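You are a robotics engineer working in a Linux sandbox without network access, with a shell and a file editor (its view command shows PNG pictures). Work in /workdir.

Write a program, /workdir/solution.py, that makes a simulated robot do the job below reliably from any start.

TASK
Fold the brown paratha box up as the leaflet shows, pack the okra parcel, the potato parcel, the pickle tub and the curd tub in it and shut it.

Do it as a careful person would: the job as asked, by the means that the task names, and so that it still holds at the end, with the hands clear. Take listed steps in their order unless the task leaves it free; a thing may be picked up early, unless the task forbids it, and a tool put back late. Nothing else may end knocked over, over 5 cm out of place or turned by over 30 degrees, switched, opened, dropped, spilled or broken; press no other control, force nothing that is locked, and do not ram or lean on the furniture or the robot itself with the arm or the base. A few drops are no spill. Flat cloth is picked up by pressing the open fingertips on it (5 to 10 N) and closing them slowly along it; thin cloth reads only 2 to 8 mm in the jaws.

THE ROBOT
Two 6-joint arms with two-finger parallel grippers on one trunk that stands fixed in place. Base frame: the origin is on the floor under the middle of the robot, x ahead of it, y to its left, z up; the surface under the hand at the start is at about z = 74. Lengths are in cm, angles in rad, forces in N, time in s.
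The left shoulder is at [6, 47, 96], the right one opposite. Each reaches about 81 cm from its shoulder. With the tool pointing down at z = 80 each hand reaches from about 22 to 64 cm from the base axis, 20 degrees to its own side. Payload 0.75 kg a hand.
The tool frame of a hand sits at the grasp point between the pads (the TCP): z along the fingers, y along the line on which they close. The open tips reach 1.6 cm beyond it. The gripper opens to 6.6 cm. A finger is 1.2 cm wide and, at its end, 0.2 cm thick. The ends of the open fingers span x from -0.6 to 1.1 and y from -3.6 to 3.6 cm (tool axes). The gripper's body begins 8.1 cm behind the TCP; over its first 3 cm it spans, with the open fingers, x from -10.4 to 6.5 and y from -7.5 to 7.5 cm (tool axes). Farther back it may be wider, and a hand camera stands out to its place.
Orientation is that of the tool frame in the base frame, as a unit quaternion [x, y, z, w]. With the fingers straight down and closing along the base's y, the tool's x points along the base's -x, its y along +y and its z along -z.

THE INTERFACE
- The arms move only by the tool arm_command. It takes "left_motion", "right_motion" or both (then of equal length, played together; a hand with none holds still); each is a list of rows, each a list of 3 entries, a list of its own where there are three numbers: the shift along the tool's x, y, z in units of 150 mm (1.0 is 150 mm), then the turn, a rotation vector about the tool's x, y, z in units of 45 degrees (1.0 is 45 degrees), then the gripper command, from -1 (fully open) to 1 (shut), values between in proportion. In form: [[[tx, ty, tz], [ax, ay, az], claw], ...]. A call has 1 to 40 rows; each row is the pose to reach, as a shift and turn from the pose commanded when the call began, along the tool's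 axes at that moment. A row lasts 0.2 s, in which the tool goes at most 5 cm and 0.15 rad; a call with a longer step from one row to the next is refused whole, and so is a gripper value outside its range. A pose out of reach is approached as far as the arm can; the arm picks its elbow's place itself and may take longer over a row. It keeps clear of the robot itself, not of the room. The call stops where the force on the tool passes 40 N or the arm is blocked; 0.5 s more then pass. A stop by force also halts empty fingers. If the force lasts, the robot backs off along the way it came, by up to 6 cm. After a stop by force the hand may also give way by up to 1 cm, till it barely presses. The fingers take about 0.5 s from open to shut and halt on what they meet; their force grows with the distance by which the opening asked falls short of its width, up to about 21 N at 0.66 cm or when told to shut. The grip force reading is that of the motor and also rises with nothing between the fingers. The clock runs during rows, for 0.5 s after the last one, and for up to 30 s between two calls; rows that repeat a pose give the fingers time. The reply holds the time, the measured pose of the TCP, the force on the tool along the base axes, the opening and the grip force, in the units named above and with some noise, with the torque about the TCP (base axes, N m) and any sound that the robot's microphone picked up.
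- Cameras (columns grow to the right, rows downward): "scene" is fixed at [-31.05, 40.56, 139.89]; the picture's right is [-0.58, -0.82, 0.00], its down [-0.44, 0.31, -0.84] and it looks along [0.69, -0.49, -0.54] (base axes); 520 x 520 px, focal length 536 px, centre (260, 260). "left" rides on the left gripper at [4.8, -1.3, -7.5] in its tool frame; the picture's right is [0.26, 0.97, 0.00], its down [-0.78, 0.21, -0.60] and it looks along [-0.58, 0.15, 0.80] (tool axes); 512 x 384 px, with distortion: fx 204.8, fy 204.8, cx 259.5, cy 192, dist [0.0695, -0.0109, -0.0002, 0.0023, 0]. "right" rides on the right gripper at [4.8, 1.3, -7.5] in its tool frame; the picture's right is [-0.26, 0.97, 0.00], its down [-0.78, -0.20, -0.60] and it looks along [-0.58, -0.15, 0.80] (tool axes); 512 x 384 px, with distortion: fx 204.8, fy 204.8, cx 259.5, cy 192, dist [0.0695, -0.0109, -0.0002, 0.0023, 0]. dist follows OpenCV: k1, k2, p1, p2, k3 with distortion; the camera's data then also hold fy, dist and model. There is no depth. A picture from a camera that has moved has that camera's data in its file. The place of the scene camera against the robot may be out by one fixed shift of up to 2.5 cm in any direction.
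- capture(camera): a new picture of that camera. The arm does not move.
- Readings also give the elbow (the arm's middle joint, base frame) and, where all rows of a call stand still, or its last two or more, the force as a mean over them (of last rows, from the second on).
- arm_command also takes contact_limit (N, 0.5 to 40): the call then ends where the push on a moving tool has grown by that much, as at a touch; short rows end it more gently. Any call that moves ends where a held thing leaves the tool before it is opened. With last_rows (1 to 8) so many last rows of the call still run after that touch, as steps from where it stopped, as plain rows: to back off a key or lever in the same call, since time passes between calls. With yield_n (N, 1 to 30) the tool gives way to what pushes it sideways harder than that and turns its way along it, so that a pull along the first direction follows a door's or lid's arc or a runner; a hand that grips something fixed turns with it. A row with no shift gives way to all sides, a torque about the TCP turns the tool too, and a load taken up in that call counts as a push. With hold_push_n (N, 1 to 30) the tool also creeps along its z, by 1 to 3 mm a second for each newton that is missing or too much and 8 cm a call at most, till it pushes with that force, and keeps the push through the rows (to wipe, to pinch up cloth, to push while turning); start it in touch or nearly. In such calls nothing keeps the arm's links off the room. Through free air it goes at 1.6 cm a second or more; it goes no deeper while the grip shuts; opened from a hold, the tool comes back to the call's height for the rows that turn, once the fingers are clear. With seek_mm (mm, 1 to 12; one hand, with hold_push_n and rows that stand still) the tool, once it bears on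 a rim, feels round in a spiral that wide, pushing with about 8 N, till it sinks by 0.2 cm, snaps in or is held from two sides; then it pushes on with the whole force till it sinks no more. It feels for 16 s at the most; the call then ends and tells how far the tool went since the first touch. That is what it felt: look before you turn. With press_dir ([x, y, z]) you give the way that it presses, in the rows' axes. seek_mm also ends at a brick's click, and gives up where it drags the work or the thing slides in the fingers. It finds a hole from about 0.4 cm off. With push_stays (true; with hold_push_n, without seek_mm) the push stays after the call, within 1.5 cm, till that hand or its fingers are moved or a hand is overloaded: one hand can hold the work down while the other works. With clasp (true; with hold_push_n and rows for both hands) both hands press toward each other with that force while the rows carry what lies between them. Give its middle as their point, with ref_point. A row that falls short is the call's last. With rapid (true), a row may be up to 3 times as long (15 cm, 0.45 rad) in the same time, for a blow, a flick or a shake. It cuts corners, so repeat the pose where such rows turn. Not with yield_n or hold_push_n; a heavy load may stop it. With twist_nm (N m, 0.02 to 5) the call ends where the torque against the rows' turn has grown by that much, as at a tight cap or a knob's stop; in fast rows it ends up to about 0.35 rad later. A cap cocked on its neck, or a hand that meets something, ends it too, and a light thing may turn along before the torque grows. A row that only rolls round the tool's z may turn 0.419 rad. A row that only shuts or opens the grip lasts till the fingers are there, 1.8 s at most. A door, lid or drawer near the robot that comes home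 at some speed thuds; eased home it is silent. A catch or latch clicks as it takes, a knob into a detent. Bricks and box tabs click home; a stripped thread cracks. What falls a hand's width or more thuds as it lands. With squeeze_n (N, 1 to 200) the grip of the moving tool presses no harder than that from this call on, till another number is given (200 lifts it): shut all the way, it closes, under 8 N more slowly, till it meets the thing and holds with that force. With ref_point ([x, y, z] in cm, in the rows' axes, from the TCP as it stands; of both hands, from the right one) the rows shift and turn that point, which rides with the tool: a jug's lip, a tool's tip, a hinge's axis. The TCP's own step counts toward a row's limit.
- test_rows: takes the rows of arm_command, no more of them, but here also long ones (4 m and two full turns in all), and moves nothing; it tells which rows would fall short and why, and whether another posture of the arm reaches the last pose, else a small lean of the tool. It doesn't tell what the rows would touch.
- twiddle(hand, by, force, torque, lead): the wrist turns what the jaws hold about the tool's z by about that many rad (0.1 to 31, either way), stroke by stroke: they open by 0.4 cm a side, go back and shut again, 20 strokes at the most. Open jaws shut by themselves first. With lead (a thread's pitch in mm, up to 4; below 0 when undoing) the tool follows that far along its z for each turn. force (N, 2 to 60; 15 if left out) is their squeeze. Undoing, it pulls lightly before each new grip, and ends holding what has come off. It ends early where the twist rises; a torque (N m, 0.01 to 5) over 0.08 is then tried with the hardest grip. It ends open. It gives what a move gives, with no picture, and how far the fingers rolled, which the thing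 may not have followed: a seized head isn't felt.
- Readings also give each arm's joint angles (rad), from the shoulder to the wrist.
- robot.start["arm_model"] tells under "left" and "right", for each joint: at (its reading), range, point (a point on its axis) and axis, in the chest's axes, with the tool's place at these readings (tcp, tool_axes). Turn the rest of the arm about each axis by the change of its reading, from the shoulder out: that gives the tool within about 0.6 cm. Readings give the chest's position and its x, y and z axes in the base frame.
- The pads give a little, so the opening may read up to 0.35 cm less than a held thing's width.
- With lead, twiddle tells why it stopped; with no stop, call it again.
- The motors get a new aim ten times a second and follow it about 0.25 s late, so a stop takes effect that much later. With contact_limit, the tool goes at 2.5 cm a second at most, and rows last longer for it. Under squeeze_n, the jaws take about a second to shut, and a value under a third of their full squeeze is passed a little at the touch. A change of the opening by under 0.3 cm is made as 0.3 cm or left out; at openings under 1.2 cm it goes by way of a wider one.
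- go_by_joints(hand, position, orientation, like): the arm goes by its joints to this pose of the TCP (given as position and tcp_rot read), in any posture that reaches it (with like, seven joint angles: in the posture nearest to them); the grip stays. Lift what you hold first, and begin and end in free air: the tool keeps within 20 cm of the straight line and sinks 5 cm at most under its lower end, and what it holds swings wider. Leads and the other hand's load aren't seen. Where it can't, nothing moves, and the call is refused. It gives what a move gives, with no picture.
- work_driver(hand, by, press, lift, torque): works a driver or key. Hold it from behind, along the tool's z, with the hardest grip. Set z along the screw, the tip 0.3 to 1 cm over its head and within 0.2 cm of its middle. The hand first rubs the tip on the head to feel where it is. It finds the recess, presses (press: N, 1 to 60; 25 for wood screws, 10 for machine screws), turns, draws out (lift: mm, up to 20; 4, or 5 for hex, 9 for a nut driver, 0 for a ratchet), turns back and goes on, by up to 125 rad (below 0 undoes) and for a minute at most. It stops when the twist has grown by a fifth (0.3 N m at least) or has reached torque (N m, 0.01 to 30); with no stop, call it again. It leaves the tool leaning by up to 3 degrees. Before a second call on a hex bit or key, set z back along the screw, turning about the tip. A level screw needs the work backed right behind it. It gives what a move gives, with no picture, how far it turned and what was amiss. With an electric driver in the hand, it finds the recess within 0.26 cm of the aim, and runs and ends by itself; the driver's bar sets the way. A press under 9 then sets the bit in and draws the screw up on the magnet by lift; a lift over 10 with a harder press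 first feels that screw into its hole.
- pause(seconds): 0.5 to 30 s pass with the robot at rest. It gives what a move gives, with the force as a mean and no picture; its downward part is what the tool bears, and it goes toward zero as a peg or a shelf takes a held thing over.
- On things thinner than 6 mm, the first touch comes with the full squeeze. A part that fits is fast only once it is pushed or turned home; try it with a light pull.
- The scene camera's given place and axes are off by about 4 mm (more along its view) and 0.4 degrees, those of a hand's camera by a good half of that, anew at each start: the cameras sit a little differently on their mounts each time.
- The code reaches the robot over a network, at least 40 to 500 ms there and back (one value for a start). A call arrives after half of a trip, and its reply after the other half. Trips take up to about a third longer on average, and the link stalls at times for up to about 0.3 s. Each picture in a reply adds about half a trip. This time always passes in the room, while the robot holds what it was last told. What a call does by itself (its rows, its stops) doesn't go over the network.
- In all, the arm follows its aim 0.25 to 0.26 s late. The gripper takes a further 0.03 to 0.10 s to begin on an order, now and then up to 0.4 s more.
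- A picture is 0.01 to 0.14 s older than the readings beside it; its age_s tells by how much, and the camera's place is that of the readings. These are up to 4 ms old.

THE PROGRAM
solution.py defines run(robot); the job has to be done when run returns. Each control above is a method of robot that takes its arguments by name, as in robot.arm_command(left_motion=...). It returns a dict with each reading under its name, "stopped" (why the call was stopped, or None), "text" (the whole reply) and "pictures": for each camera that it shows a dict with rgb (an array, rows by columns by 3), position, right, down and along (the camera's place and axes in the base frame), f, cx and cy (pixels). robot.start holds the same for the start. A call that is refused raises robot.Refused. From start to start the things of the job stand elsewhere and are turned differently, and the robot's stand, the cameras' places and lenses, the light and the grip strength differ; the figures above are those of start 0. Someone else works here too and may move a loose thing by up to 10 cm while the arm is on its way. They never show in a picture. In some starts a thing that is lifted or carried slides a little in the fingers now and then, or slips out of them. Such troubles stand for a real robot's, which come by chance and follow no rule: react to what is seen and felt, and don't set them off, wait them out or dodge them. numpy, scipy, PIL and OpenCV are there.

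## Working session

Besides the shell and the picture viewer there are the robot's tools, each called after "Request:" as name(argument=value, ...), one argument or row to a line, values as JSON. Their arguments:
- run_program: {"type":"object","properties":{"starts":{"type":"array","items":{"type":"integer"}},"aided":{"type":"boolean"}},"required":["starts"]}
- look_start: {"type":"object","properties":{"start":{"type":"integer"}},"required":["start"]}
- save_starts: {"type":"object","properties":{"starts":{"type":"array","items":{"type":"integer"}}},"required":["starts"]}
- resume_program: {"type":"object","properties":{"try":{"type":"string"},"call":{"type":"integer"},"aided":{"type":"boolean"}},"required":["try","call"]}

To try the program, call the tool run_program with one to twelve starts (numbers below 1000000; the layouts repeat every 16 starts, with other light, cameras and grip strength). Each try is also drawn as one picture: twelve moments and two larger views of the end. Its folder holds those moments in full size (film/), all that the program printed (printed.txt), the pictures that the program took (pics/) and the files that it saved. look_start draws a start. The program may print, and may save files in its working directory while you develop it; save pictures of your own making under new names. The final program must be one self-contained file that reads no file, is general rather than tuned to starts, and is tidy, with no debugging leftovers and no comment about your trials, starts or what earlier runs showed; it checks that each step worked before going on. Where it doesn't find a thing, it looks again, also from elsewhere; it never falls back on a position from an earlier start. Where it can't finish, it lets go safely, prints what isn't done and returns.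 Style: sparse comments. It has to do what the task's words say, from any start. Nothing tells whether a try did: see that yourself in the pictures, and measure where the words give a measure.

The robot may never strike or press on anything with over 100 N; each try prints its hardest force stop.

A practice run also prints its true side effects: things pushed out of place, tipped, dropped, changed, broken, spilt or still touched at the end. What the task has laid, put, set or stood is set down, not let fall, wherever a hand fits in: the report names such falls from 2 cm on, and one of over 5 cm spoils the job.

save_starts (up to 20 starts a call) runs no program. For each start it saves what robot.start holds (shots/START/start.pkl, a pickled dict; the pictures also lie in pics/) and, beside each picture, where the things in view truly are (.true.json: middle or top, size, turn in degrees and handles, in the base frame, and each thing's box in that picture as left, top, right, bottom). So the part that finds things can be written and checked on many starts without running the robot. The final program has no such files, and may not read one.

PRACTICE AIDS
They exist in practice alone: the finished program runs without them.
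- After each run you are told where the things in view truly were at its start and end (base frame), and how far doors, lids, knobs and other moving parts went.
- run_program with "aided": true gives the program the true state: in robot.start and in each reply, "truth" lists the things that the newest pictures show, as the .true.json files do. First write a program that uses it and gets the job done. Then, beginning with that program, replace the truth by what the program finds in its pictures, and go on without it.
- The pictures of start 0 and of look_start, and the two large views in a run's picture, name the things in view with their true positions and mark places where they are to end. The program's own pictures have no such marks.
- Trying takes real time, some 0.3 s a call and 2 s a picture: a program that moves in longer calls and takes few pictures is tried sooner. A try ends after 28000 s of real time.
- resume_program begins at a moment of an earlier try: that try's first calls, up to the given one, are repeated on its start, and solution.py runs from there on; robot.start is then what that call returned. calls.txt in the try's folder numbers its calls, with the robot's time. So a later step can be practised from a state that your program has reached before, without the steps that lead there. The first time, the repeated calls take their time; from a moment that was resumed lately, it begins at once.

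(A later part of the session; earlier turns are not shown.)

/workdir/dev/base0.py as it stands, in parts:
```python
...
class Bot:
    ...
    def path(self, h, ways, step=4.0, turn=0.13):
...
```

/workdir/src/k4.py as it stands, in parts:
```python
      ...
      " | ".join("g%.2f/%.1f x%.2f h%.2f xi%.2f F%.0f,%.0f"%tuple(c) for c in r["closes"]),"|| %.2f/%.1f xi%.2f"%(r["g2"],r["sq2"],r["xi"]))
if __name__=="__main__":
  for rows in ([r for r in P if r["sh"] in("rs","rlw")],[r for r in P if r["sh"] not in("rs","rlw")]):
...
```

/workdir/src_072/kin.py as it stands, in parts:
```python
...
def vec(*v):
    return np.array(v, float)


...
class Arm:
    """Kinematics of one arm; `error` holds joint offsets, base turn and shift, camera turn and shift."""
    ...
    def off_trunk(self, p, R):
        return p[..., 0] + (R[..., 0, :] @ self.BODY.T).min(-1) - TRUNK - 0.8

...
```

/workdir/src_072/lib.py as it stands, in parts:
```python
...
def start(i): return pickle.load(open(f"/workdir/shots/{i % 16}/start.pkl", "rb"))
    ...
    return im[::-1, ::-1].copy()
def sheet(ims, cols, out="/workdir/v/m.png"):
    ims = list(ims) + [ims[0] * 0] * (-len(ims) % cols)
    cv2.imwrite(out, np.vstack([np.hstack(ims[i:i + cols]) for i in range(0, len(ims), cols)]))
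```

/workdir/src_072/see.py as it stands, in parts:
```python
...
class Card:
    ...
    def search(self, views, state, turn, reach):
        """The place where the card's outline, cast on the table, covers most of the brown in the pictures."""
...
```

Request:
run_program(
  starts=[0,1,2,3,4,5,6,7],
  aided=true,
)

```text
start 0: the program ran to its end; ended at 43 s after 336 calls; force stops 0; side effects: none; picture: runs/075_start0/film.png
truly, at the start (base frame, cm): brown paratha box middle [30.2, -18.8, 74.1], turned 143.0 degrees; okra parcel middle [43.9, 25.2, 75.6], turned -124.0 degrees; brown paratha box inside top [30.2, -18.9, 74.2], turned 143.0 degrees; potato parcel middle [40.2, 19.5, 75.6], turned -122.0 degrees; pickle tub middle [54.4, 18.8, 75.8], turned -123.0 degrees; curd tub middle [50.5, 12.7, 75.8], turned -123.0 degrees; brown paratha box front wall middle [37.8, -8.8, 74.1], turned to -0.0 degrees (shut 90.0, open 0.0); brown paratha box wall top middle [39.5, -6.5, 74.1], turned to -0.0 degrees (shut 90.0, open 0.0); brown paratha box inner wall middle [41.1, -4.2, 74.1], turned to -0.0 degrees (shut 90.0, open 0.0); brown paratha box right front ear middle [28.1, -1.4, 74.1], turned to -0.0 degrees (shut 90.0, open 0.0); order tray middle [46.1, 19.8, 74.6], turned -123.0 degrees; brown paratha box right side middle [20.5, -11.5, 74.1], turned to 0.0 degrees (shut 90.0, open 0.0); brown paratha box left front ear middle [47.6, -16.0, 74.1], turned to -0.0 degrees (shut 90.0, open 0.0); brown paratha box left side middle [40.0, -26.1, 74.1], turned to -0.0 degrees (shut 90.0, open 0.0); brown paratha box back wall middle [22.7, -28.9, 74.1], turned to -0.0 degrees (shut 90.0, open 0.0); brown paratha box left back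 ear middle [32.5, -36.1, 74.1], turned to 0.0 degrees (shut 90.0, open 0.0)
truly, at the end (base frame, cm): brown paratha box middle [30.2, -18.8, 74.1], turned 143.0 degrees; okra parcel middle [43.9, 25.2, 75.6], turned -124.0 degrees; brown paratha box inside top [30.2, -18.9, 74.2], turned 143.0 degrees; potato parcel middle [40.2, 19.5, 75.6], turned -122.0 degrees; pickle tub middle [54.4, 18.8, 75.8], turned -123.0 degrees; curd tub middle [50.5, 12.7, 75.8], turned -123.0 degrees; order tray middle [46.1, 19.8, 74.6], turned -123.0 degrees; brown paratha box inner wall middle [41.1, -4.2, 74.1], turned to -0.0 degrees (shut 90.0, open 0.0); brown paratha box right front ear middle [28.1, -1.4, 74.1], turned to -0.0 degrees (shut 90.0, open 0.0); brown paratha box left lid wing middle [24.3, -45.8, 74.1], turned to 0.0 degrees (shut 90.0, open 0.0); brown paratha box wall top middle [39.5, -6.5, 74.1], turned to -0.0 degrees (shut 90.0, open 0.0); brown paratha box front wall middle [37.8, -8.8, 74.1], turned to -0.0 degrees (shut 90.0, open 0.0); brown paratha box lid middle [15.4, -38.7, 74.1], turned to -0.0 degrees (shut 90.0, open 0.0)
truly, parts that move: brown paratha box front wall turns from 90 (shut) to 0 (open) degrees: -0 at the start, -0 to -0 on the way, -0 at the end; brown paratha box wall top turns from 90 (shut) to 0 (open) degrees: -0 at the start, -0 to -0 on the way, -0 at the end; brown paratha box inner wall turns from 90 (shut) to 0 (open) degrees: -0 at the start, -0 to -0 on the way, -0 at the end; brown paratha box right front ear turns from 90 (shut) to 0 (open) degrees: -0 at the start, -0 to -0 on the way, -0 at the end; brown paratha box right side turns from 90 (shut) to 0 (open) degrees: 0 at the start, 0 to 0 on the way, 0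 at the end; brown paratha box left front ear turns from 90 (shut) to 0 (open) degrees: -0 at the start, -0 to -0 on the way, -0 at the end; brown paratha box left side turns from 90 (shut) to 0 (open) degrees: -0 at the start, -0 to -0 on the way, -0 at the end; brown paratha box back wall turns from 90 (shut) to 0 (open) degrees: -0 at the start, -0 to -0 on the way, -0 at the end

start 1: the program ran to its end; ended at 73 s after 336 calls; force stops 0; side effects: none; picture: runs/075_start1/film.png
truly, at the start (base frame, cm): brown paratha box middle [32.5, -30.1, 74.1], turned -174.0 degrees; okra parcel middle [46.1, 9.1, 75.6], turned 133.0 degrees; brown paratha box inside top [32.5, -30.2, 74.2], turned -174.0 degrees; potato parcel middle [41.4, 14.1, 75.6], turned 135.0 degrees; pickle tub middle [37.4, 0.5, 75.8], turned 134.0 degrees; curd tub middle [32.4, 5.7, 75.8], turned 134.0 degrees; brown paratha box left side middle [44.7, -28.9, 74.1], turned to 0.0 degrees (shut 90.0, open 0.0); brown paratha box front wall middle [31.2, -17.6, 74.1], turned to -0.0 degrees (shut 90.0, open 0.0); brown paratha box left front ear middle [43.3, -16.3, 74.1], turned to -0.0 degrees (shut 90.0, open 0.0); brown paratha box wall top middle [30.9, -14.8, 74.1], turned to -0.0 degrees (shut 90.0, open 0.0); brown paratha box inner wall middle [30.6, -12.0, 74.1], turned to -0.0 degrees (shut 90.0, open 0.0); brown paratha box back wall middle [33.8, -42.6, 74.1], turned to -0.0 degrees (shut 90.0, open 0.0); brown paratha box right side middle [20.4, -31.4, 74.1], turned to 0.0 degrees (shut 90.0, open 0.0); brown paratha box left back ear middle [45.9, -41.3, 74.1], turned to 0.0 degrees (shut 90.0, open 0.0); order tray middle [40.3, 8.3, 74.6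], turned 134.0 degrees; leaflet middle [65.2, -33.4, 87.3], turned -88.0 degrees
truly, at the end (base frame, cm): brown paratha box middle [32.5, -30.1, 74.1], turned -174.0 degrees; okra parcel middle [46.1, 9.1, 75.6], turned 133.0 degrees; brown paratha box inside top [32.5, -30.2, 74.2], turned -174.0 degrees; potato parcel middle [41.4, 14.1, 75.6], turned 135.0 degrees; pickle tub middle [37.4, 0.5, 75.8], turned 134.0 degrees; curd tub middle [32.4, 5.7, 75.8], turned 134.0 degrees; order tray middle [40.3, 8.3, 74.6], turned 134.0 degrees; brown paratha box right lid wing middle [23.9, -56.3, 74.1], turned to 0.0 degrees (shut 90.0, open 0.0); okra tiffin tier middle [37.3, 62.5, 76.4], turned -90.0 degrees; tiffin handle middle [59.6, 58.5, 76.4], turned -90.0 degrees; brown paratha box lid middle [35.1, -54.8, 74.1], turned to 0.0 degrees (shut 90.0, open 0.0); brown paratha box lid flap middle [36.3, -66.5, 74.1], turned to 0.0 degrees (shut 90.0, open 0.0); brown paratha box right back ear middle [21.7, -43.8, 74.1], turned to 0.0 degrees (shut 90.0, open 0.0); brown paratha box back wall middle [33.8, -42.6, 74.1], turned to -0.0 degrees (shut 90.0, open 0.0); brown paratha box left lid wing middle [46.4, -54.0, 74.1], turned to 0.0 degrees (shut 90.0, open 0.0)
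truly, parts that move: brown paratha box left side turns from 90 (shut) to 0 (open) degrees: 0 at the start, 0 to 0 on the way, 0 at the end; brown paratha box front wall turns from 90 (shut) to 0 (open) degrees: -0 at the start, -0 to -0 on the way, -0 at the end; brown paratha box left front ear turns from 90 (shut) to 0 (open) degrees: -0 at the start, -0 to -0 on the way, -0 at the end; brown paratha box wall top turns from 90 (shut) to 0 (open) degrees: -0 at the start, -0 to -0 on the way, -0 at the end; brown paratha box inner wall turns from 90 (shut) to 0 (open) degrees: -0 at the start, -0 to -0 on the way, -0 at the end; brown paratha box back wall turns from 90 (shut) to 0 (open) degrees: -0 at the start, -0 to -0 on the way, -0 at the end; brown paratha box right side turns from 90 (shut) to 0 (open) degrees: 0 at the start, 0 to 0 on the way, 0 at the end; brown paratha box left back ear turns from 90 (shut) to 0 (open) degrees: 0 at the start, 0 to 0 on the way, 0 at the end

start 2: the program ran to its end; ended at 146 s after 336 calls; force stops 0; side effects: none; picture: runs/075_start2/film.png
truly, at the start (base frame, cm): brown paratha box middle [34.7, -37.1, 74.1], turned -177.0 degrees; okra parcel middle [44.2, 1.4, 75.6], turned 99.0 degrees; brown paratha box inside top [34.7, -37.2, 74.2], turned -177.0 degrees; potato parcel middle [43.0, 8.1, 75.6], turned 101.0 degrees; pickle tub middle [32.1, -1.0, 75.8], turned 100.0 degrees; curd tub middle [30.8, 6.1, 75.8], turned 100.0 degrees; order tray middle [38.9, 3.9, 74.6], turned 100.0 degrees; brown paratha box front wall middle [34.0, -24.6, 74.1], turned to -0.0 degrees (shut 90.0, open 0.0); brown paratha box wall top middle [33.9, -21.7, 74.1], turned to -0.0 degrees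 (shut 90.0, open 0.0); brown paratha box inner wall middle [33.7, -18.9, 74.1], turned to -0.0 degrees (shut 90.0, open 0.0); brown paratha box right front ear middle [21.9, -25.2, 74.1], turned to -0.0 degrees (shut 90.0, open 0.0); brown paratha box right side middle [22.5, -37.8, 74.1], turned to 0.0 degrees (shut 90.0, open 0.0); brown paratha box left front ear middle [46.2, -23.8, 74.1], turned to -0.0 degrees (shut 90.0, open 0.0); brown paratha box left side middle [46.9, -36.5, 74.1], turned to 0.0 degrees (shut 90.0, open 0.0); brown paratha box back wall middle [35.4, -49.7, 74.1], turned to -0.0 degrees (shut 90.0, open 0.0); brown paratha box right back ear middle [23.3, -50.3, 74.1], turned to 0.0 degrees (shut 90.0, open 0.0)
truly, at the end (base frame, cm): brown paratha box middle [34.7, -37.1, 74.1], turned -177.0 degrees; okra parcel middle [44.2, 1.4, 75.6], turned 99.0 degrees; brown paratha box inside top [34.7, -37.2, 74.2], turned -177.0 degrees; potato parcel middle [43.0, 8.1, 75.6], turned 101.0 degrees; pickle tub middle [32.1, -1.0, 75.8], turned 100.0 degrees; curd tub middle [30.8, 6.1, 75.8], turned 100.0 degrees; order tray middle [38.9, 3.9, 74.6], turned 100.0 degrees; tiffin lid middle [49.6, 55.5, 75.3], turned -90.0 degrees; okra tiffin tier middle [37.3, 57.5, 76.4], turned -90.0 degrees; brown paratha box right lid wing middle [24.8, -62.9, 74.1], turned to 0.0 degrees (shut 90.0, open 0.0); brown paratha box right back ear middle [23.3, -50.3, 74.1], turned to 0.0 degrees (shut 90.0, open 0.0); brown paratha box lid middle [36.1, -61.9, 74.1], turned to 0.0 degrees (shut 90.0, open 0.0); brown paratha box back wall middle [35.4, -49.7, 74.1], turned to -0.0 degrees (shut 90.0, open 0.0); brown paratha box lid flap middle [36.7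, -73.6, 74.1], turned to 0.0 degrees (shut 90.0, open 0.0); brown paratha box right side middle [22.5, -37.8, 74.1], turned to 0.0 degrees (shut 90.0, open 0.0); brown paratha box left lid wing middle [47.4, -61.6, 74.1], turned to 0.0 degrees (shut 90.0, open 0.0)
truly, parts that move: brown paratha box front wall turns from 90 (shut) to 0 (open) degrees: -0 at the start, -0 to -0 on the way, -0 at the end; brown paratha box wall top turns from 90 (shut) to 0 (open) degrees: -0 at the start, -0 to -0 on the way, -0 at the end; brown paratha box inner wall turns from 90 (shut) to 0 (open) degrees: -0 at the start, -0 to -0 on the way, -0 at the end; brown paratha box right front ear turns from 90 (shut) to 0 (open) degrees: -0 at the start, -0 to -0 on the way, -0 at the end; brown paratha box right side turns from 90 (shut) to 0 (open) degrees: 0 at the start, 0 to 0 on the way, 0 at the end; brown paratha box left front ear turns from 90 (shut) to 0 (open) degrees: -0 at the start, -0 to -0 on the way, -0 at the end; brown paratha box left side turns from 90 (shut) to 0 (open) degrees: 0 at the start, 0 to 0 on the way, 0 at the end; brown paratha box back wall turns from 90 (shut) to 0 (open) degrees: -0 at the start, -0 to -0 on the way, -0 at the end

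start 3: the program ran to its end; ended at 69 s after 336 calls; force stops 0; side effects: none; picture: runs/075_start3/film.png
truly, at the start (base frame, cm): brown paratha box middle [36.4, -29.6, 74.1], turned -166.0 degrees; okra parcel middle [37.1, 1.5, 75.6], turned 24.0 degrees; brown paratha box inside top [36.4, -29.8, 74.2], turned -166.0 degrees; potato parcel middle [43.2, 4.3, 75.6], turned 26.0 degrees; pickle tub middle [31.7, 12.6, 75.8], turned 25.0 degrees; curd tub middle [38.3, 15.6, 75.8], turned 25.0 degrees; order tray middle [38.1, 7.3, 74.6], turned 25.0 degrees; brown paratha box back wall middle [39.3, -41.9, 74.1], turned to -0.0 degrees (shut 90.0, open 0.0); brown paratha box left side middle [48.2, -26.8, 74.1], turned to 0.0 degrees (shut 90.0, open 0.0); brown paratha box right side middle [24.5, -32.5, 74.1], turned to 0.0 degrees (shut 90.0, open 0.0); brown paratha box front wall middle [33.4, -17.4, 74.1], turned to -0.0 degrees (shut 90.0, open 0.0); brown paratha box left back ear middle [51.1, -38.9, 74.1], turned to 0.0 degrees (shut 90.0, open 0.0); brown paratha box wall top middle [32.7, -14.7, 74.1], turned to -0.0 degrees (shut 90.0, open 0.0); brown paratha box right back ear middle [27.4, -44.6, 74.1], turned to 0.0 degrees (shut 90.0, open 0.0); brown paratha box inner wall middle [32.1, -11.9, 74.1], turned to 0.0 degrees (shut 90.0, open 0.0); brown paratha box left front ear middle [45.2, -14.5, 74.1], turned to -0.0 degrees (shut 90.0, open 0.0)
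truly, at the end (base frame, cm): brown paratha box middle [36.4, -29.6, 74.1], turned -166.0 degrees; okra parcel middle [37.1, 1.5, 75.6], turned 24.0 degrees; brown paratha box inside top [36.4, -29.8, 74.2], turned -166.0 degrees; potato parcel middle [43.2, 4.3, 75.6], turned 26.0 degrees; pickle tub middle [31.7, 12.6, 75.8], turned 25.0 degrees; curd tub middle [38.3, 15.6, 75.8], turned 25.0 degrees; order tray middle [38.1, 7.3, 74.6], turned 25.0 degrees; tiffin lid middle [49.6, 60.5, 75.3], turned -90.0 degrees; brown paratha box right lid wing middle [31.2, -56.8, 74.1], turned to 0.0 degrees (shut 90.0, open 0.0); okra tiffin tier middle [37.3, 62.5, 76.4], turned -90.0 degrees; tiffin handle middle [59.6, 58.5, 76.4], turned -90.0 degrees; brown paratha box right back ear middle [27.4, -44.6, 74.1], turned to 0.0 degrees (shut 90.0, open 0.0); brown paratha box lid middle [42.2, -53.7, 74.1], turned to 0.0 degrees (shut 90.0, open 0.0); brown paratha box lid flap middle [44.9, -65.2, 74.1], turned to 0.0 degrees (shut 90.0, open 0.0); brown paratha box back wall middle [39.3, -41.9, 74.1], turned to -0.0 degrees (shut 90.0, open 0.0)
truly, parts that move: brown paratha box back wall turns from 90 (shut) to 0 (open) degrees: -0 at the start, -0 to -0 on the way, -0 at the end; brown paratha box left side turns from 90 (shut) to 0 (open) degrees: 0 at the start, 0 to 0 on the way, 0 at the end; brown paratha box right side turns from 90 (shut) to 0 (open) degrees: 0 at the start, 0 to 0 on the way, 0 at the end; brown paratha box front wall turns from 90 (shut) to 0 (open) degrees: -0 at the start, -0 to -0 on the way, -0 at the end; brown paratha box left back ear turns from 90 (shut) to 0 (open) degrees: 0 at the start, 0 to 0 on the way, 0 at the end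; brown paratha box wall top turns from 90 (shut) to 0 (open) degrees: -0 at the start, -0 to -0 on the way, -0 at the end; brown paratha box right back ear turns from 90 (shut) to 0 (open) degrees: 0 at the start, 0 to 0 on the way, 0 at the end; brown paratha box inner wall turns from 90 (shut) to 0 (open) degrees: 0 at the start, 0 to 0 on the way, 0 at the end

start 4: the program ran to its end; ended at 201 s after 336 calls; force stops 0; side effects: none; picture: runs/075_start4/film.png
truly, at the start (base frame, cm): brown paratha box middle [43.6, -25.6, 74.1], turned 175.0 degrees; okra parcel middle [63.8, 14.5, 75.6], turned 148.0 degrees; brown paratha box inside top [43.6, -25.7, 74.2], turned 175.0 degrees; potato parcel middle [58.0, 18.1, 75.6], turned 149.0 degrees; pickle tub middle [57.6, 3.9, 75.8], turned 149.0 degrees; curd tub middle [51.4, 7.7, 75.8], turned 149.0 degrees; brown paratha box right side middle [31.4, -24.5, 74.1], turned to 0.0 degrees (shut 90.0, open 0.0); brown paratha box right front ear middle [32.6, -11.9, 74.1], turned to -0.0 degrees (shut 90.0, open 0.0); brown paratha box front wall middle [44.7, -13.1, 74.1], turned to -0.0 degrees (shut 90.0, open 0.0); brown paratha box wall top middle [45.0, -10.3, 74.1], turned to -0.0 degrees (shut 90.0, open 0.0); brown paratha box inner wall middle [45.2, -7.5, 74.1], turned to -0.0 degrees (shut 90.0, open 0.0); order tray middle [58.4, 12.2, 74.6], turned 149.0 degrees; brown paratha box right back ear middle [30.3, -37.0, 74.1], turned to 0.0 degrees (shut 90.0, open 0.0); brown paratha box back wall middle [42.5, -38.1, 74.1], turned to -0.0 degrees (shut 90.0, open 0.0); brown paratha box left side middle [55.8, -26.7, 74.1], turned to 0.0 degrees (shut 90.0, open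 0.0); brown paratha box left front ear middle [56.9, -14.1, 74.1], turned to -0.0 degrees (shut 90.0, open 0.0)
truly, at the end (base frame, cm): brown paratha box middle [43.6, -25.6, 74.1], turned 175.0 degrees; okra parcel middle [63.8, 14.5, 75.6], turned 148.0 degrees; brown paratha box inside top [43.6, -25.7, 74.2], turned 175.0 degrees; potato parcel middle [58.0, 18.1, 75.6], turned 149.0 degrees; pickle tub middle [57.6, 3.9, 75.8], turned 149.0 degrees; curd tub middle [51.4, 7.7, 75.8], turned 149.0 degrees; order tray middle [58.4, 12.2, 74.6], turned 149.0 degrees; okra tiffin tier middle [52.3, 62.5, 76.4], turned -90.0 degrees; brown paratha box right lid wing middle [30.0, -49.6, 74.1], turned to 0.0 degrees (shut 90.0, open 0.0); brown paratha box lid flap middle [40.3, -62.0, 74.1], turned to 0.0 degrees (shut 90.0, open 0.0); brown paratha box lid middle [41.4, -50.3, 74.1], turned to 0.0 degrees (shut 90.0, open 0.0); brown paratha box inner wall middle [45.2, -7.5, 74.1], turned to -0.0 degrees (shut 90.0, open 0.0); tiffin lid middle [64.6, 60.5, 75.3], turned -90.0 degrees; brown paratha box right back ear middle [30.3, -37.0, 74.1], turned to 0.0 degrees (shut 90.0, open 0.0)
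truly, parts that move: brown paratha box right side turns from 90 (shut) to 0 (open) degrees: 0 at the start, 0 to 0 on the way, 0 at the end; brown paratha box right front ear turns from 90 (shut) to 0 (open) degrees: -0 at the start, -0 to -0 on the way, -0 at the end; brown paratha box front wall turns from 90 (shut) to 0 (open) degrees: -0 at the start, -0 to -0 on the way, -0 at the end; brown paratha box wall top turns from 90 (shut) to 0 (open) degrees: -0 at the start, -0 to -0 on the way, -0 at the end; brown paratha box inner wall turns from 90 (shut) to 0 (open) degrees: -0 at the start, -0 to -0 on the way, -0 at the end; brown paratha box right back ear turns from 90 (shut) to 0 (open) degrees: 0 at the start, 0 to 0 on the way, 0 at the end; brown paratha box back wall turns from 90 (shut) to 0 (open) degrees: -0 at the start, -0 to -0 on the way, -0 at the end; brown paratha box left side turns from 90 (shut) to 0 (open) degrees: 0 at the start, 0 to 0 on the way, 0 at the end

start 5: the program ran to its end; ended at 43 s after 336 calls; force stops 0; side effects: none; picture: runs/075_start5/film.png
truly, at the start (base frame, cm): brown paratha box middle [49.7, -27.2, 74.1], turned -171.0 degrees; okra parcel middle [58.0, 9.8, 75.6], turned 136.0 degrees; brown paratha box inside top [49.8, -27.4, 74.2], turned -171.0 degrees; potato parcel middle [53.0, 14.4, 75.6], turned 138.0 degrees; pickle tub middle [49.8, 0.6, 75.8], turned 137.0 degrees; curd tub middle [44.5, 5.5, 75.8], turned 137.0 degrees; brown paratha box right front ear middle [35.7, -16.7, 74.1], turned to -0.0 degrees (shut 90.0, open 0.0); brown paratha box right side middle [37.7, -29.2, 74.1], turned to 0.0 degrees (shut 90.0, open 0.0); brown paratha box front wall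 middle [47.7, -14.8, 74.1], turned to -0.0 degrees (shut 90.0, open 0.0); brown paratha box wall top middle [47.3, -12.0, 74.1], turned to -0.0 degrees (shut 90.0, open 0.0); brown paratha box inner wall middle [46.8, -9.3, 74.1], turned to -0.0 degrees (shut 90.0, open 0.0); order tray middle [52.2, 8.6, 74.6], turned 137.0 degrees; brown paratha box right back ear middle [39.7, -41.5, 74.1], turned to 0.0 degrees (shut 90.0, open 0.0); brown paratha box back wall middle [51.7, -39.7, 74.1], turned to -0.0 degrees (shut 90.0, open 0.0); brown paratha box left front ear middle [59.8, -12.8, 74.1], turned to -0.0 degrees (shut 90.0, open 0.0); brown paratha box left side middle [61.8, -25.3, 74.1], turned to 0.0 degrees (shut 90.0, open 0.0)
truly, at the end (base frame, cm): brown paratha box middle [49.7, -27.2, 74.1], turned -171.0 degrees; okra parcel middle [58.0, 9.8, 75.6], turned 136.0 degrees; brown paratha box inside top [49.8, -27.4, 74.2], turned -171.0 degrees; potato parcel middle [53.0, 14.4, 75.6], turned 138.0 degrees; pickle tub middle [49.8, 0.6, 75.8], turned 137.0 degrees; curd tub middle [44.5, 5.5, 75.8], turned 137.0 degrees; order tray middle [52.2, 8.6, 74.6], turned 137.0 degrees; okra tiffin tier middle [52.3, 62.5, 76.4], turned -90.0 degrees; brown paratha box right lid wing middle [42.5, -53.9, 74.1], turned to 0.0 degrees (shut 90.0, open 0.0); brown paratha box inner wall middle [46.8, -9.3, 74.1], turned to -0.0 degrees (shut 90.0, open 0.0); brown paratha box right back ear middle [39.7, -41.5, 74.1], turned to 0.0 degrees (shut 90.0, open 0.0)
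truly, parts that move: brown paratha box right front ear turns from 90 (shut) to 0 (open) degrees: -0 at the start, -0 to -0 on the way, -0 at the end; brown paratha box right side turns from 90 (shut) to 0 (open) degrees: 0 at the start, 0 to 0 on the way, 0 at the end; brown paratha box front wall turns from 90 (shut) to 0 (open) degrees: -0 at the start, -0 to -0 on the way, -0 at the end; brown paratha box wall top turns from 90 (shut) to 0 (open) degrees: -0 at the start, -0 to -0 on the way, -0 at the end; brown paratha box inner wall turns from 90 (shut) to 0 (open) degrees: -0 at the start, -0 to -0 on the way, -0 at the end; brown paratha box right back ear turns from 90 (shut) to 0 (open) degrees: 0 at the start, 0 to 0 on the way, 0 at the end; brown paratha box back wall turns from 90 (shut) to 0 (open) degrees: -0 at the start, -0 to -0 on the way, -0 at the end; brown paratha box left front ear turns from 90 (shut) to 0 (open) degrees: -0 at the start, -0 to -0 on the way, -0 at the end

start 6: the program ran to its end; ended at 63 s after 336 calls; force stops 0; side effects: none; picture: runs/075_start6/film.png
truly, at the start (base frame, cm): brown paratha box middle [38.6, -13.0, 74.1], turned 173.0 degrees; okra parcel middle [44.7, 30.8, 75.6], turned -138.0 degrees; brown paratha box inside top [38.6, -13.2, 74.2], turned 173.0 degrees; potato parcel middle [39.7, 26.2, 75.6], turned -136.0 degrees; pickle tub middle [53.2, 21.9, 75.8], turned -137.0 degrees; curd tub middle [47.9, 17.0, 75.8], turned -137.0 degrees; order tray middle [45.5, 25.0, 74.6], turned -137.0 degrees; brown paratha box inner wall middle [40.8, 5.0, 74.1], turned to -0.0 degrees (shut 90.0, open 0.0); brown paratha box wall top middle [40.4, 2.3, 74.1], turned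 to -0.0 degrees (shut 90.0, open 0.0); brown paratha box right side middle [26.5, -11.6, 74.1], turned to 0.0 degrees (shut 90.0, open 0.0); brown paratha box front wall middle [40.1, -0.6, 74.1], turned to -0.0 degrees (shut 90.0, open 0.0); brown paratha box right front ear middle [28.0, 1.0, 74.1], turned to -0.0 degrees (shut 90.0, open 0.0); brown paratha box right back ear middle [25.0, -24.0, 74.1], turned to 0.0 degrees (shut 90.0, open 0.0); brown paratha box left front ear middle [52.2, -1.9, 74.1], turned to -0.0 degrees (shut 90.0, open 0.0); brown paratha box back wall middle [37.1, -25.5, 74.1], turned to -0.0 degrees (shut 90.0, open 0.0); brown paratha box left side middle [50.7, -14.5, 74.1], turned to 0.0 degrees (shut 90.0, open 0.0)
truly, at the end (base frame, cm): brown paratha box middle [38.6, -13.0, 74.1], turned 173.0 degrees; okra parcel middle [44.7, 30.8, 75.6], turned -138.0 degrees; brown paratha box inside top [38.6, -13.2, 74.2], turned 173.0 degrees; potato parcel middle [39.7, 26.2, 75.6], turned -136.0 degrees; pickle tub middle [53.2, 21.9, 75.8], turned -137.0 degrees; curd tub middle [47.9, 17.0, 75.8], turned -137.0 degrees; order tray middle [45.5, 25.0, 74.6], turned -137.0 degrees; brown paratha box inner wall middle [40.8, 5.0, 74.1], turned to -0.0 degrees (shut 90.0, open 0.0); brown paratha box wall top middle [40.4, 2.3, 74.1], turned to -0.0 degrees (shut 90.0, open 0.0); brown paratha box front wall middle [40.1, -0.6, 74.1], turned to -0.0 degrees (shut 90.0, open 0.0); brown paratha box right front ear middle [28.0, 1.0, 74.1], turned to -0.0 degrees (shut 90.0, open 0.0); brown paratha box left front ear middle [52.2, -1.9, 74.1], turned to -0.0 degrees (shut 90.0, open 0.0); brown paratha box lid flap middle [34.3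, -49.3, 74.1], turned to 0.0 degrees (shut 90.0, open 0.0); brown paratha box right lid wing middle [24.4, -36.7, 74.1], turned to 0.0 degrees (shut 90.0, open 0.0); brown paratha box lid middle [35.7, -37.6, 74.1], turned to 0.0 degrees (shut 90.0, open 0.0)
truly, parts that move: brown paratha box inner wall turns from 90 (shut) to 0 (open) degrees: -0 at the start, -0 to -0 on the way, -0 at the end; brown paratha box wall top turns from 90 (shut) to 0 (open) degrees: -0 at the start, -0 to -0 on the way, -0 at the end; brown paratha box right side turns from 90 (shut) to 0 (open) degrees: 0 at the start, 0 to 0 on the way, 0 at the end; brown paratha box front wall turns from 90 (shut) to 0 (open) degrees: -0 at the start, -0 to -0 on the way, -0 at the end; brown paratha box right front ear turns from 90 (shut) to 0 (open) degrees: -0 at the start, -0 to -0 on the way, -0 at the end; brown paratha box right back ear turns from 90 (shut) to 0 (open) degrees: 0 at the start, 0 to 0 on the way, 0 at the end; brown paratha box left front ear turns from 90 (shut) to 0 (open) degrees: -0 at the start, -0 to -0 on the way, -0 at the end; brown paratha box back wall turns from 90 (shut) to 0 (open) degrees: -0 at the start, -0 to -0 on the way, -0 at the end

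start 7: the program ran to its end; ended at 38 s after 336 calls; force stops 0; side effects: none; picture: runs/075_start7/film.png
truly, at the start (base frame, cm): brown paratha box middle [33.8, -26.0, 74.1], turned 155.0 degrees; okra parcel middle [48.6, 15.2, 75.6], turned 179.0 degrees; brown paratha box inside top [33.8, -26.1, 74.2], turned 155.0 degrees; potato parcel middle [41.8, 15.3, 75.6], turned -179.0 degrees; pickle tub middle [48.7, 2.9, 75.8], turned 180.0 degrees; curd tub middle [41.5, 3.0, 75.8], turned 180.0 degrees; order tray middle [45.2, 10.5, 74.6], turned 180.0 degrees; brown paratha box right front ear middle [28.1, -9.4, 74.1], turned to -0.0 degrees (shut 90.0, open 0.0); brown paratha box front wall middle [39.1, -14.6, 74.1], turned to -0.0 degrees (shut 90.0, open 0.0); brown paratha box wall top middle [40.3, -12.0, 74.1], turned to -0.0 degrees (shut 90.0, open 0.0); brown paratha box right side middle [22.7, -20.9, 74.1], turned to 0.0 degrees (shut 90.0, open 0.0); brown paratha box inner wall middle [41.5, -9.5, 74.1], turned to -0.0 degrees (shut 90.0, open 0.0); brown paratha box left front ear middle [50.2, -19.6, 74.1], turned to -0.0 degrees (shut 90.0, open 0.0); brown paratha box left side middle [44.9, -31.1, 74.1], turned to -0.0 degrees (shut 90.0, open 0.0); brown paratha box right back ear middle [17.5, -32.2, 74.1], turned to 0.0 degrees (shut 90.0, open 0.0); brown paratha box back wall middle [28.5, -37.4, 74.1], turned to -0.0 degrees (shut 90.0, open 0.0)
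truly, at the end (base frame, cm): brown paratha box middle [33.8, -26.0, 74.1], turned 155.0 degrees; okra parcel middle [48.6, 15.2, 75.6], turned 179.0 degrees; brown paratha box inside top [33.8, -26.1, 74.2], turned 155.0 degrees; potato parcel middle [41.8, 15.3, 75.6], turned -179.0 degrees; pickle tub middle [48.7, 2.9, 75.8], turned 180.0 degrees; curd tub middle [41.5, 3.0, 75.8], turned 180.0 degrees; order tray middle [45.2, 10.5, 74.6], turned 180.0 degrees; okra tiffin tier middle [42.3, 62.5, 76.4], turned -90.0 degrees; brown paratha box lid flap middle [18.5, -59.2, 74.1], turned to 0.0 degrees (shut 90.0, open 0.0); tiffin lid middle [54.6, 60.5, 75.3], turned -90.0 degrees; brown paratha box left lid wing middle [33.5, -53.6, 74.1], turned to 0.0 degrees (shut 90.0, open 0.0); brown paratha box lid middle [23.4, -48.5, 74.1], turned to -0.0 degrees (shut 90.0, open 0.0); tiffin handle middle [64.6, 58.5, 76.4], turned -90.0 degrees; brown paratha box back wall middle [28.5, -37.4, 74.1], turned to -0.0 degrees (shut 90.0, open 0.0); brown paratha box left back ear middle [39.6, -42.5, 74.1], turned to 0.0 degrees (shut 90.0, open 0.0)
truly, parts that move: brown paratha box right front ear turns from 90 (shut) to 0 (open) degrees: -0 at the start, -0 to -0 on the way, -0 at the end; brown paratha box front wall turns from 90 (shut) to 0 (open) degrees: -0 at the start, -0 to -0 on the way, -0 at the end; brown paratha box wall top turns from 90 (shut) to 0 (open) degrees: -0 at the start, -0 to -0 on the way, -0 at the end; brown paratha box right side turns from 90 (shut) to 0 (open) degrees: 0 at the start, 0 to 0 on the way, 0 at the end; brown paratha box inner wall turns from 90 (shut) to 0 (open) degrees: -0 at the start, -0 to -0 on the way,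 -0 at the end; brown paratha box left front ear turns from 90 (shut) to 0 (open) degrees: -0 at the start, -0 to -0 on the way, -0 at the end; brown paratha box left side turns from 90 (shut) to 0 (open) degrees: -0 at the start, -0 to -0 on the way, -0 at the end; brown paratha box right back ear turns from 90 (shut) to 0 (open) degrees: 0 at the start, 0 to 0 on the way, 0 at the end
```

```bash
cd /workdir/src; cat > o2.py <<'EOF'
from lib import *
D=[json.loads(l) for f in glob.glob("/workdir/runs/075_start*/body.txt") for l in open(f)]
import collections
C=collections.Counter(); S=[]
for d in D:
    t=d["text"]; m=re.search(r"fall short: row ([\d, ]+) \(row (\d+): ([^;]*)",t)
    if not m: C[t[:50]]+=1; d["x"]=None; S.append(d) if "REFUSED" not in t and "fall short" not in t else 0; continue
    rows=[int(v) for v in m[1].split(",")]
    k=rows[0]-d["lead"]-1
    C[(m[3][:30],k>0)]+=1
    if k>0 and "body" in m[3]: d["x"]=d["xs"][k]+0.2; S.append(d)
if __name__=="__main__":
    print(len(D),C.most_common(12)); print(len(S))
    import matplotlib; matplotlib.use("Agg"); import matplotlib.pyplot as plt
    arm=Arm("right",start(0))
    T=[d for d in S if d["x"]]
    res=np.array([arm.off_trunk(vec(d["x"],d["y"],d["z"]),np.array(d["R"]))+0.8 for d in T])
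    fig,ax=plt.subplots(2,3,figsize=(15,9))
    col=[d["z"] for d in T]
    wx=np.array([d["x"]-20*d["R"][0][2] for d in T]); wz=np.array([d["z"]-20*d["R"][2][2] for d in T]); wy=np.array([d["y"]-20*d["R"][1][2] for d in T])
    ax[0,0].scatter([d["y"] for d in T],res,c=col,s=8); ax[0,0].set_title("res vs y")
    ax[0,1].scatter([d["R"][0][2] for d in T],res,c=col,s=8); ax[0,1].set_title("res vs fingers x")
    ax[0,2].scatter([d["R"][0][0] for d in T],res,c=col,s=8); ax[0,2].set_title("res vs toolx.x")
    ax[1,0].scatter(wx,wz,c=res,s=8,cmap="coolwarm",vmin=-4,vmax=4); ax[1,0].set_title("wrist x z")
    ax[1,1].scatter(wy,wx,c=res,s=8,cmap="coolwarm",vmin=-4,vmax=4); ax[1,1].set_title("wrist y x")
    ax[1,2].scatter(col+np.random.rand(len(T))*.3,res,s=8)
    plt.tight_layout(); plt.savefig("/workdir/v/m.png",dpi=80)
EOF
python3 o2.py
```

```text
2640 [(("the arm would meet the robot's", True), 1792), ('every row is in reach', 525), (('joint 6 at its end (1 is at th', False), 315), (('joint 2 at its end (1 is at th', False), 2), (('joint 5 at its end (1 is at th', False), 2), (('the arm is stretched', False), 2), (("the arm would meet the robot's", False), 1), (("the arm can't take that pose f", False), 1)]
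2317Traceback (most recent call last):
  File "/workdir/src/o2.py", line 14, in <module>
    import matplotlib; matplotlib.use("Agg"); import matplotlib.pyplot as plt
    ^^^^^^^^^^^^^^^^^
ModuleNotFoundError: No module named 'matplotlib'
```

View /workdir/v/m.png

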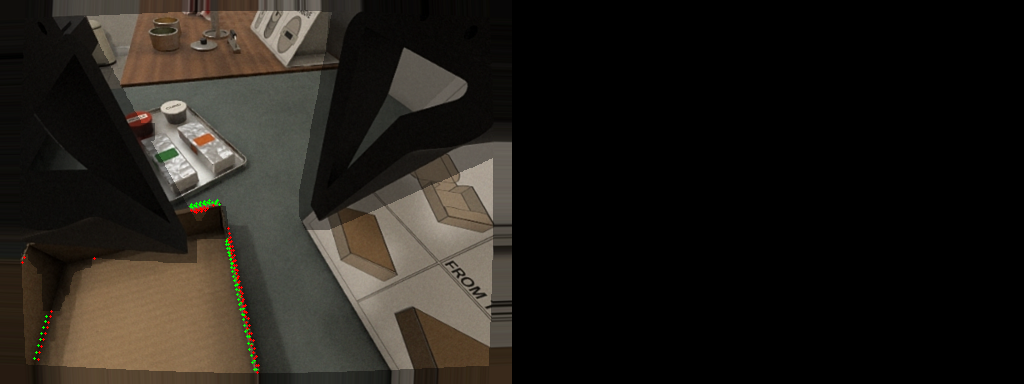

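```bash
cd /workdir/src; cat > plot.py <<'EOF'
import cv2, numpy as np
def scatter(x,y,c=None,title="",size=(460,360),lim=None):
    x,y=np.asarray(x,float),np.asarray(y,float); im=np.full((size[1],size[0],3),255,np.uint8)
    c=np.zeros(len(x)) if c is None else np.asarray(c,float); lo,hi=lim or (c.min(),c.max()+1e-9)
    col=cv2.applyColorMap(np.uint8(np.clip((c-lo)/(hi-lo),0,1)*255)[:,None],cv2.COLORMAP_JET)[:,0]
    X=lambda v:int(40+(v-x.min())/(np.ptp(x)+1e-9)*(size[0]-55)); Y=lambda v:int(size[1]-25-(v-y.min())/(np.ptp(y)+1e-9)*(size[1]-50))
    for v in np.linspace(x.min(),x.max(),6): cv2.line(im,(X(v),20),(X(v),size[1]-20),(225,)*3); cv2.putText(im,"%.3g"%v,(X(v)-14,size[1]-6),0,.38,(0,0,0))
    for v in np.linspace(y.min(),y.max(),6): cv2.line(im,(35,Y(v)),(size[0]-10,Y(v)),(225,)*3); cv2.putText(im,"%.3g"%v,(0,Y(v)+4),0,.38,(0,0,0))
    for a,b,k in zip(x,y,col): cv2.circle(im,(X(a),Y(b)),2,tuple(int(v) for v in k),-1)
    cv2.putText(im,title+" [%.3g..%.3g]"%(lo,hi),(45,14),0,.45,(0,0,0)); return im
EOF
python3 - <<'EOF'
import sys; sys.path.insert(0,'.')
from o2 import *
from plot import scatter
arm=Arm("right",start(0))
T=[d for d in S if d["x"]]
res=np.array([arm.off_trunk(vec(d["x"],d["y"],d["z"]),np.array(d["R"]))+0.8 for d in T])
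P=np.array([(d["x"],d["y"],d["z"]) for d in T]); R=np.array([d["R"] for d in T]); W=P-20*R[:,:,2]; z=P[:,2]
sheet([scatter(P[:,1],res,z,"res vs y; z"),scatter(R[:,0,2],res,z,"res vs fingers.x; z"),scatter(R[:,0,0],res,z,"res vs toolx.x; z"),scatter(W[:,0],W[:,2],res,"wrist x,z; res",lim=(-4,4)),scatter(W[:,1],W[:,0],res,"wrist y,x; res",lim=(-4,4)),scatter(z+np.random.rand(len(z))*.3,res,R[:,0,2],"res vs z; fingers.x")],3)
EOF
```

```text
(no output)
```

View /workdir/v/m.png

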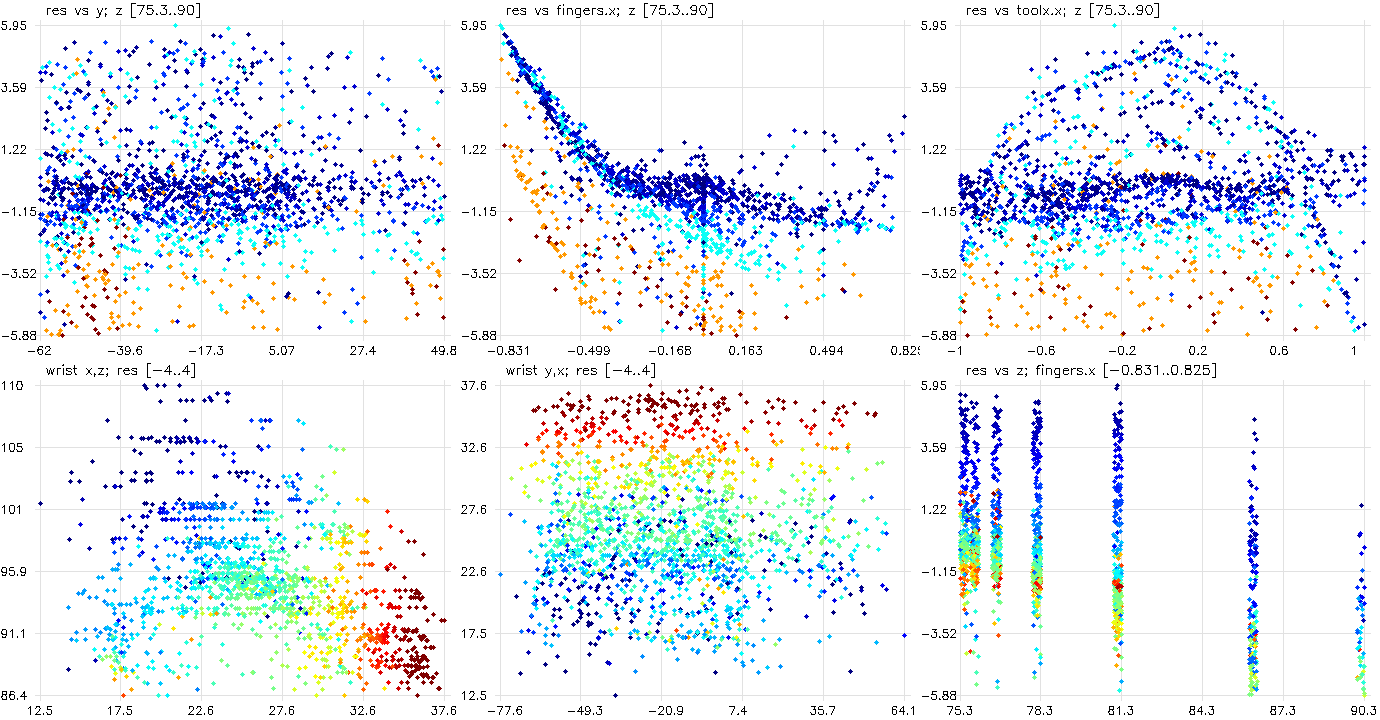

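```bash
cd /workdir/src; cat > o3.py <<'EOF'
from o2 import *
from plot import scatter
T=[d for d in S if d["x"]]
P=np.array([(d["x"],d["y"],d["z"]) for d in T]); R=np.array([d["R"] for d in T]); z=P[:,2]; sg=np.array([1 if d["hand"]=="right" else -1 for d in T])
def model(v,P=P,R=R,sg=sg):
    X0,Z0=v[:2]; sp=v[2:].reshape(-1,4); out=[]
    for s in sp:
        for m in (1,-1):
            c=np.einsum("nij,nj->ni",R,np.stack([s[0]+0*sg,m*s[1]+0*sg,s[2]+0*sg],1))
            dz=np.maximum(P[:,2]+c[:,2]-Z0,0); r=abs(s[3])
            out.append(X0-c[:,0]+np.where(dz<r,np.sqrt(np.maximum(r*r-dz*dz,0)),0)-3*np.maximum(dz-r,0))
    return np.array(out)
v0=np.r_[15,85, 0,2,0,3.5, 0,4.5,-9,5, 4,0,-9,5, -8,0,-10,4, 0,0,-20,6, 0,0,-14,6, 0,3,-4,4]
best=None; rng=np.random.default_rng(0)
for t in range(12):
    r=least_squares(lambda v:np.r_[model(v).max(0)-P[:,0],0.02*(v-v0)],(v0 if best is None else best.x)+rng.normal(size=len(v0))*(t>0)*0.9,loss="soft_l1",f_scale=0.3,max_nfev=60)
    if best is None or r.cost<best.cost: best=r
v=best.x; e=P[:,0]-model(v).max(0); print(v[:2]); print(v[2:].reshape(-1,4)); print(np.bincount(model(v).argmax(0)//2)); print("rms",e.std(),np.percentile(e,[0.5,2,10,50,90,98,99.5]))
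sheet([scatter(P[:,1],e,z,"res vs y; z"),scatter(R[:,0,2],e,z,"res vs fingers.x; z"),scatter(R[:,0,0],e,z,"res vs toolx.x; z")],3)
EOF
python3 o3.py
```

```text
[ 2.64 79.95]
[[  0.26   2.98   0.13  16.37]
 [ -0.08   4.17  -8.47  18.69]
 [ 10.12  -0.59  -8.37  11.33]
 [-12.87   1.11 -12.75  14.11]
 [  0.28  -0.08 -19.2   16.98]
 [  6.01  -2.42 -15.1   12.71]
 [ -0.03   2.85  -5.69  19.02]]
[598 572  74 104  28   7 409]
rms 0.8031544170806071 [-3.98 -2.85 -0.79  0.01  0.51  1.48  1.9 ]
```

View /workdir/v/m.png

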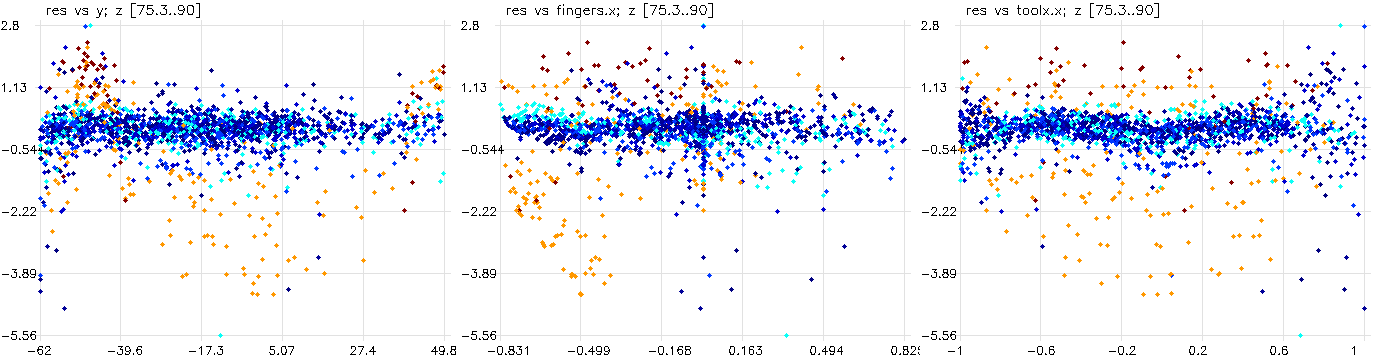

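```bash
cd /workdir/src; cat > o4.py <<'EOF'
from o2 import *
from plot import scatter
T=[d for d in S if d["x"]]
P=np.array([(d["x"],d["y"],d["z"]) for d in T]); R=np.array([d["R"] for d in T]); z=P[:,2]
def pts(v): 
    a=v[1:].reshape(-1,3); return np.vstack([a,a*(1,-1,1)])
def model(v): return v[0]-(R[:,0,:]@pts(v).T).min(1)
low=z<77
v0=np.r_[17.4, -10.4,0,-10, 6.5,0,-9, 2.5,7.5,-9, -2.5,7.5,-9, 0,4,2.5, 0,0,-20]
best=None; rng=np.random.default_rng(0)
def res(v):
    e=P[:,0]-model(v); return np.r_[np.where(e>0,4*e,np.where(low,np.maximum(e,-1.5),0)),0.1*(v-v0)]
for t in range(12):
    r=least_squares(res,(v0 if best is None else best.x)+rng.normal(size=len(v0))*(t>0)*0.9,max_nfev=80)
    if best is None or r.cost<best.cost: best=r
v=best.x; e=P[:,0]-model(v); print(v[0]); print(v[1:].reshape(-1,3));  print("low",np.percentile(e[low],[0.5,2,10,50,90,98,99.5]),"all",np.percentile(e,[90,98,99.5,100]))
sheet([scatter(P[:,1],e.clip(-3),z,"res vs y; z"),scatter(R[:,0,2],e.clip(-3),z,"res vs fingers.x; z"),scatter(R[:,0,0],e.clip(-3),z,"res vs toolx.x; z")],3)
EOF
python3 o4.py
```

```text
20.560163627697115
[[ -8.38  -0.2  -11.5 ]
 [  3.35  -0.    -8.69]
 [  0.25   4.51  -6.24]
 [ -0.01   4.83  -9.44]
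 [  0.2    1.43  -0.44]
 [ -0.25  -0.   -16.1 ]]
low [-5.39 -3.38 -1.12 -0.28  0.05  0.21  0.33] all [-0.01  0.18  0.25  0.64]
```

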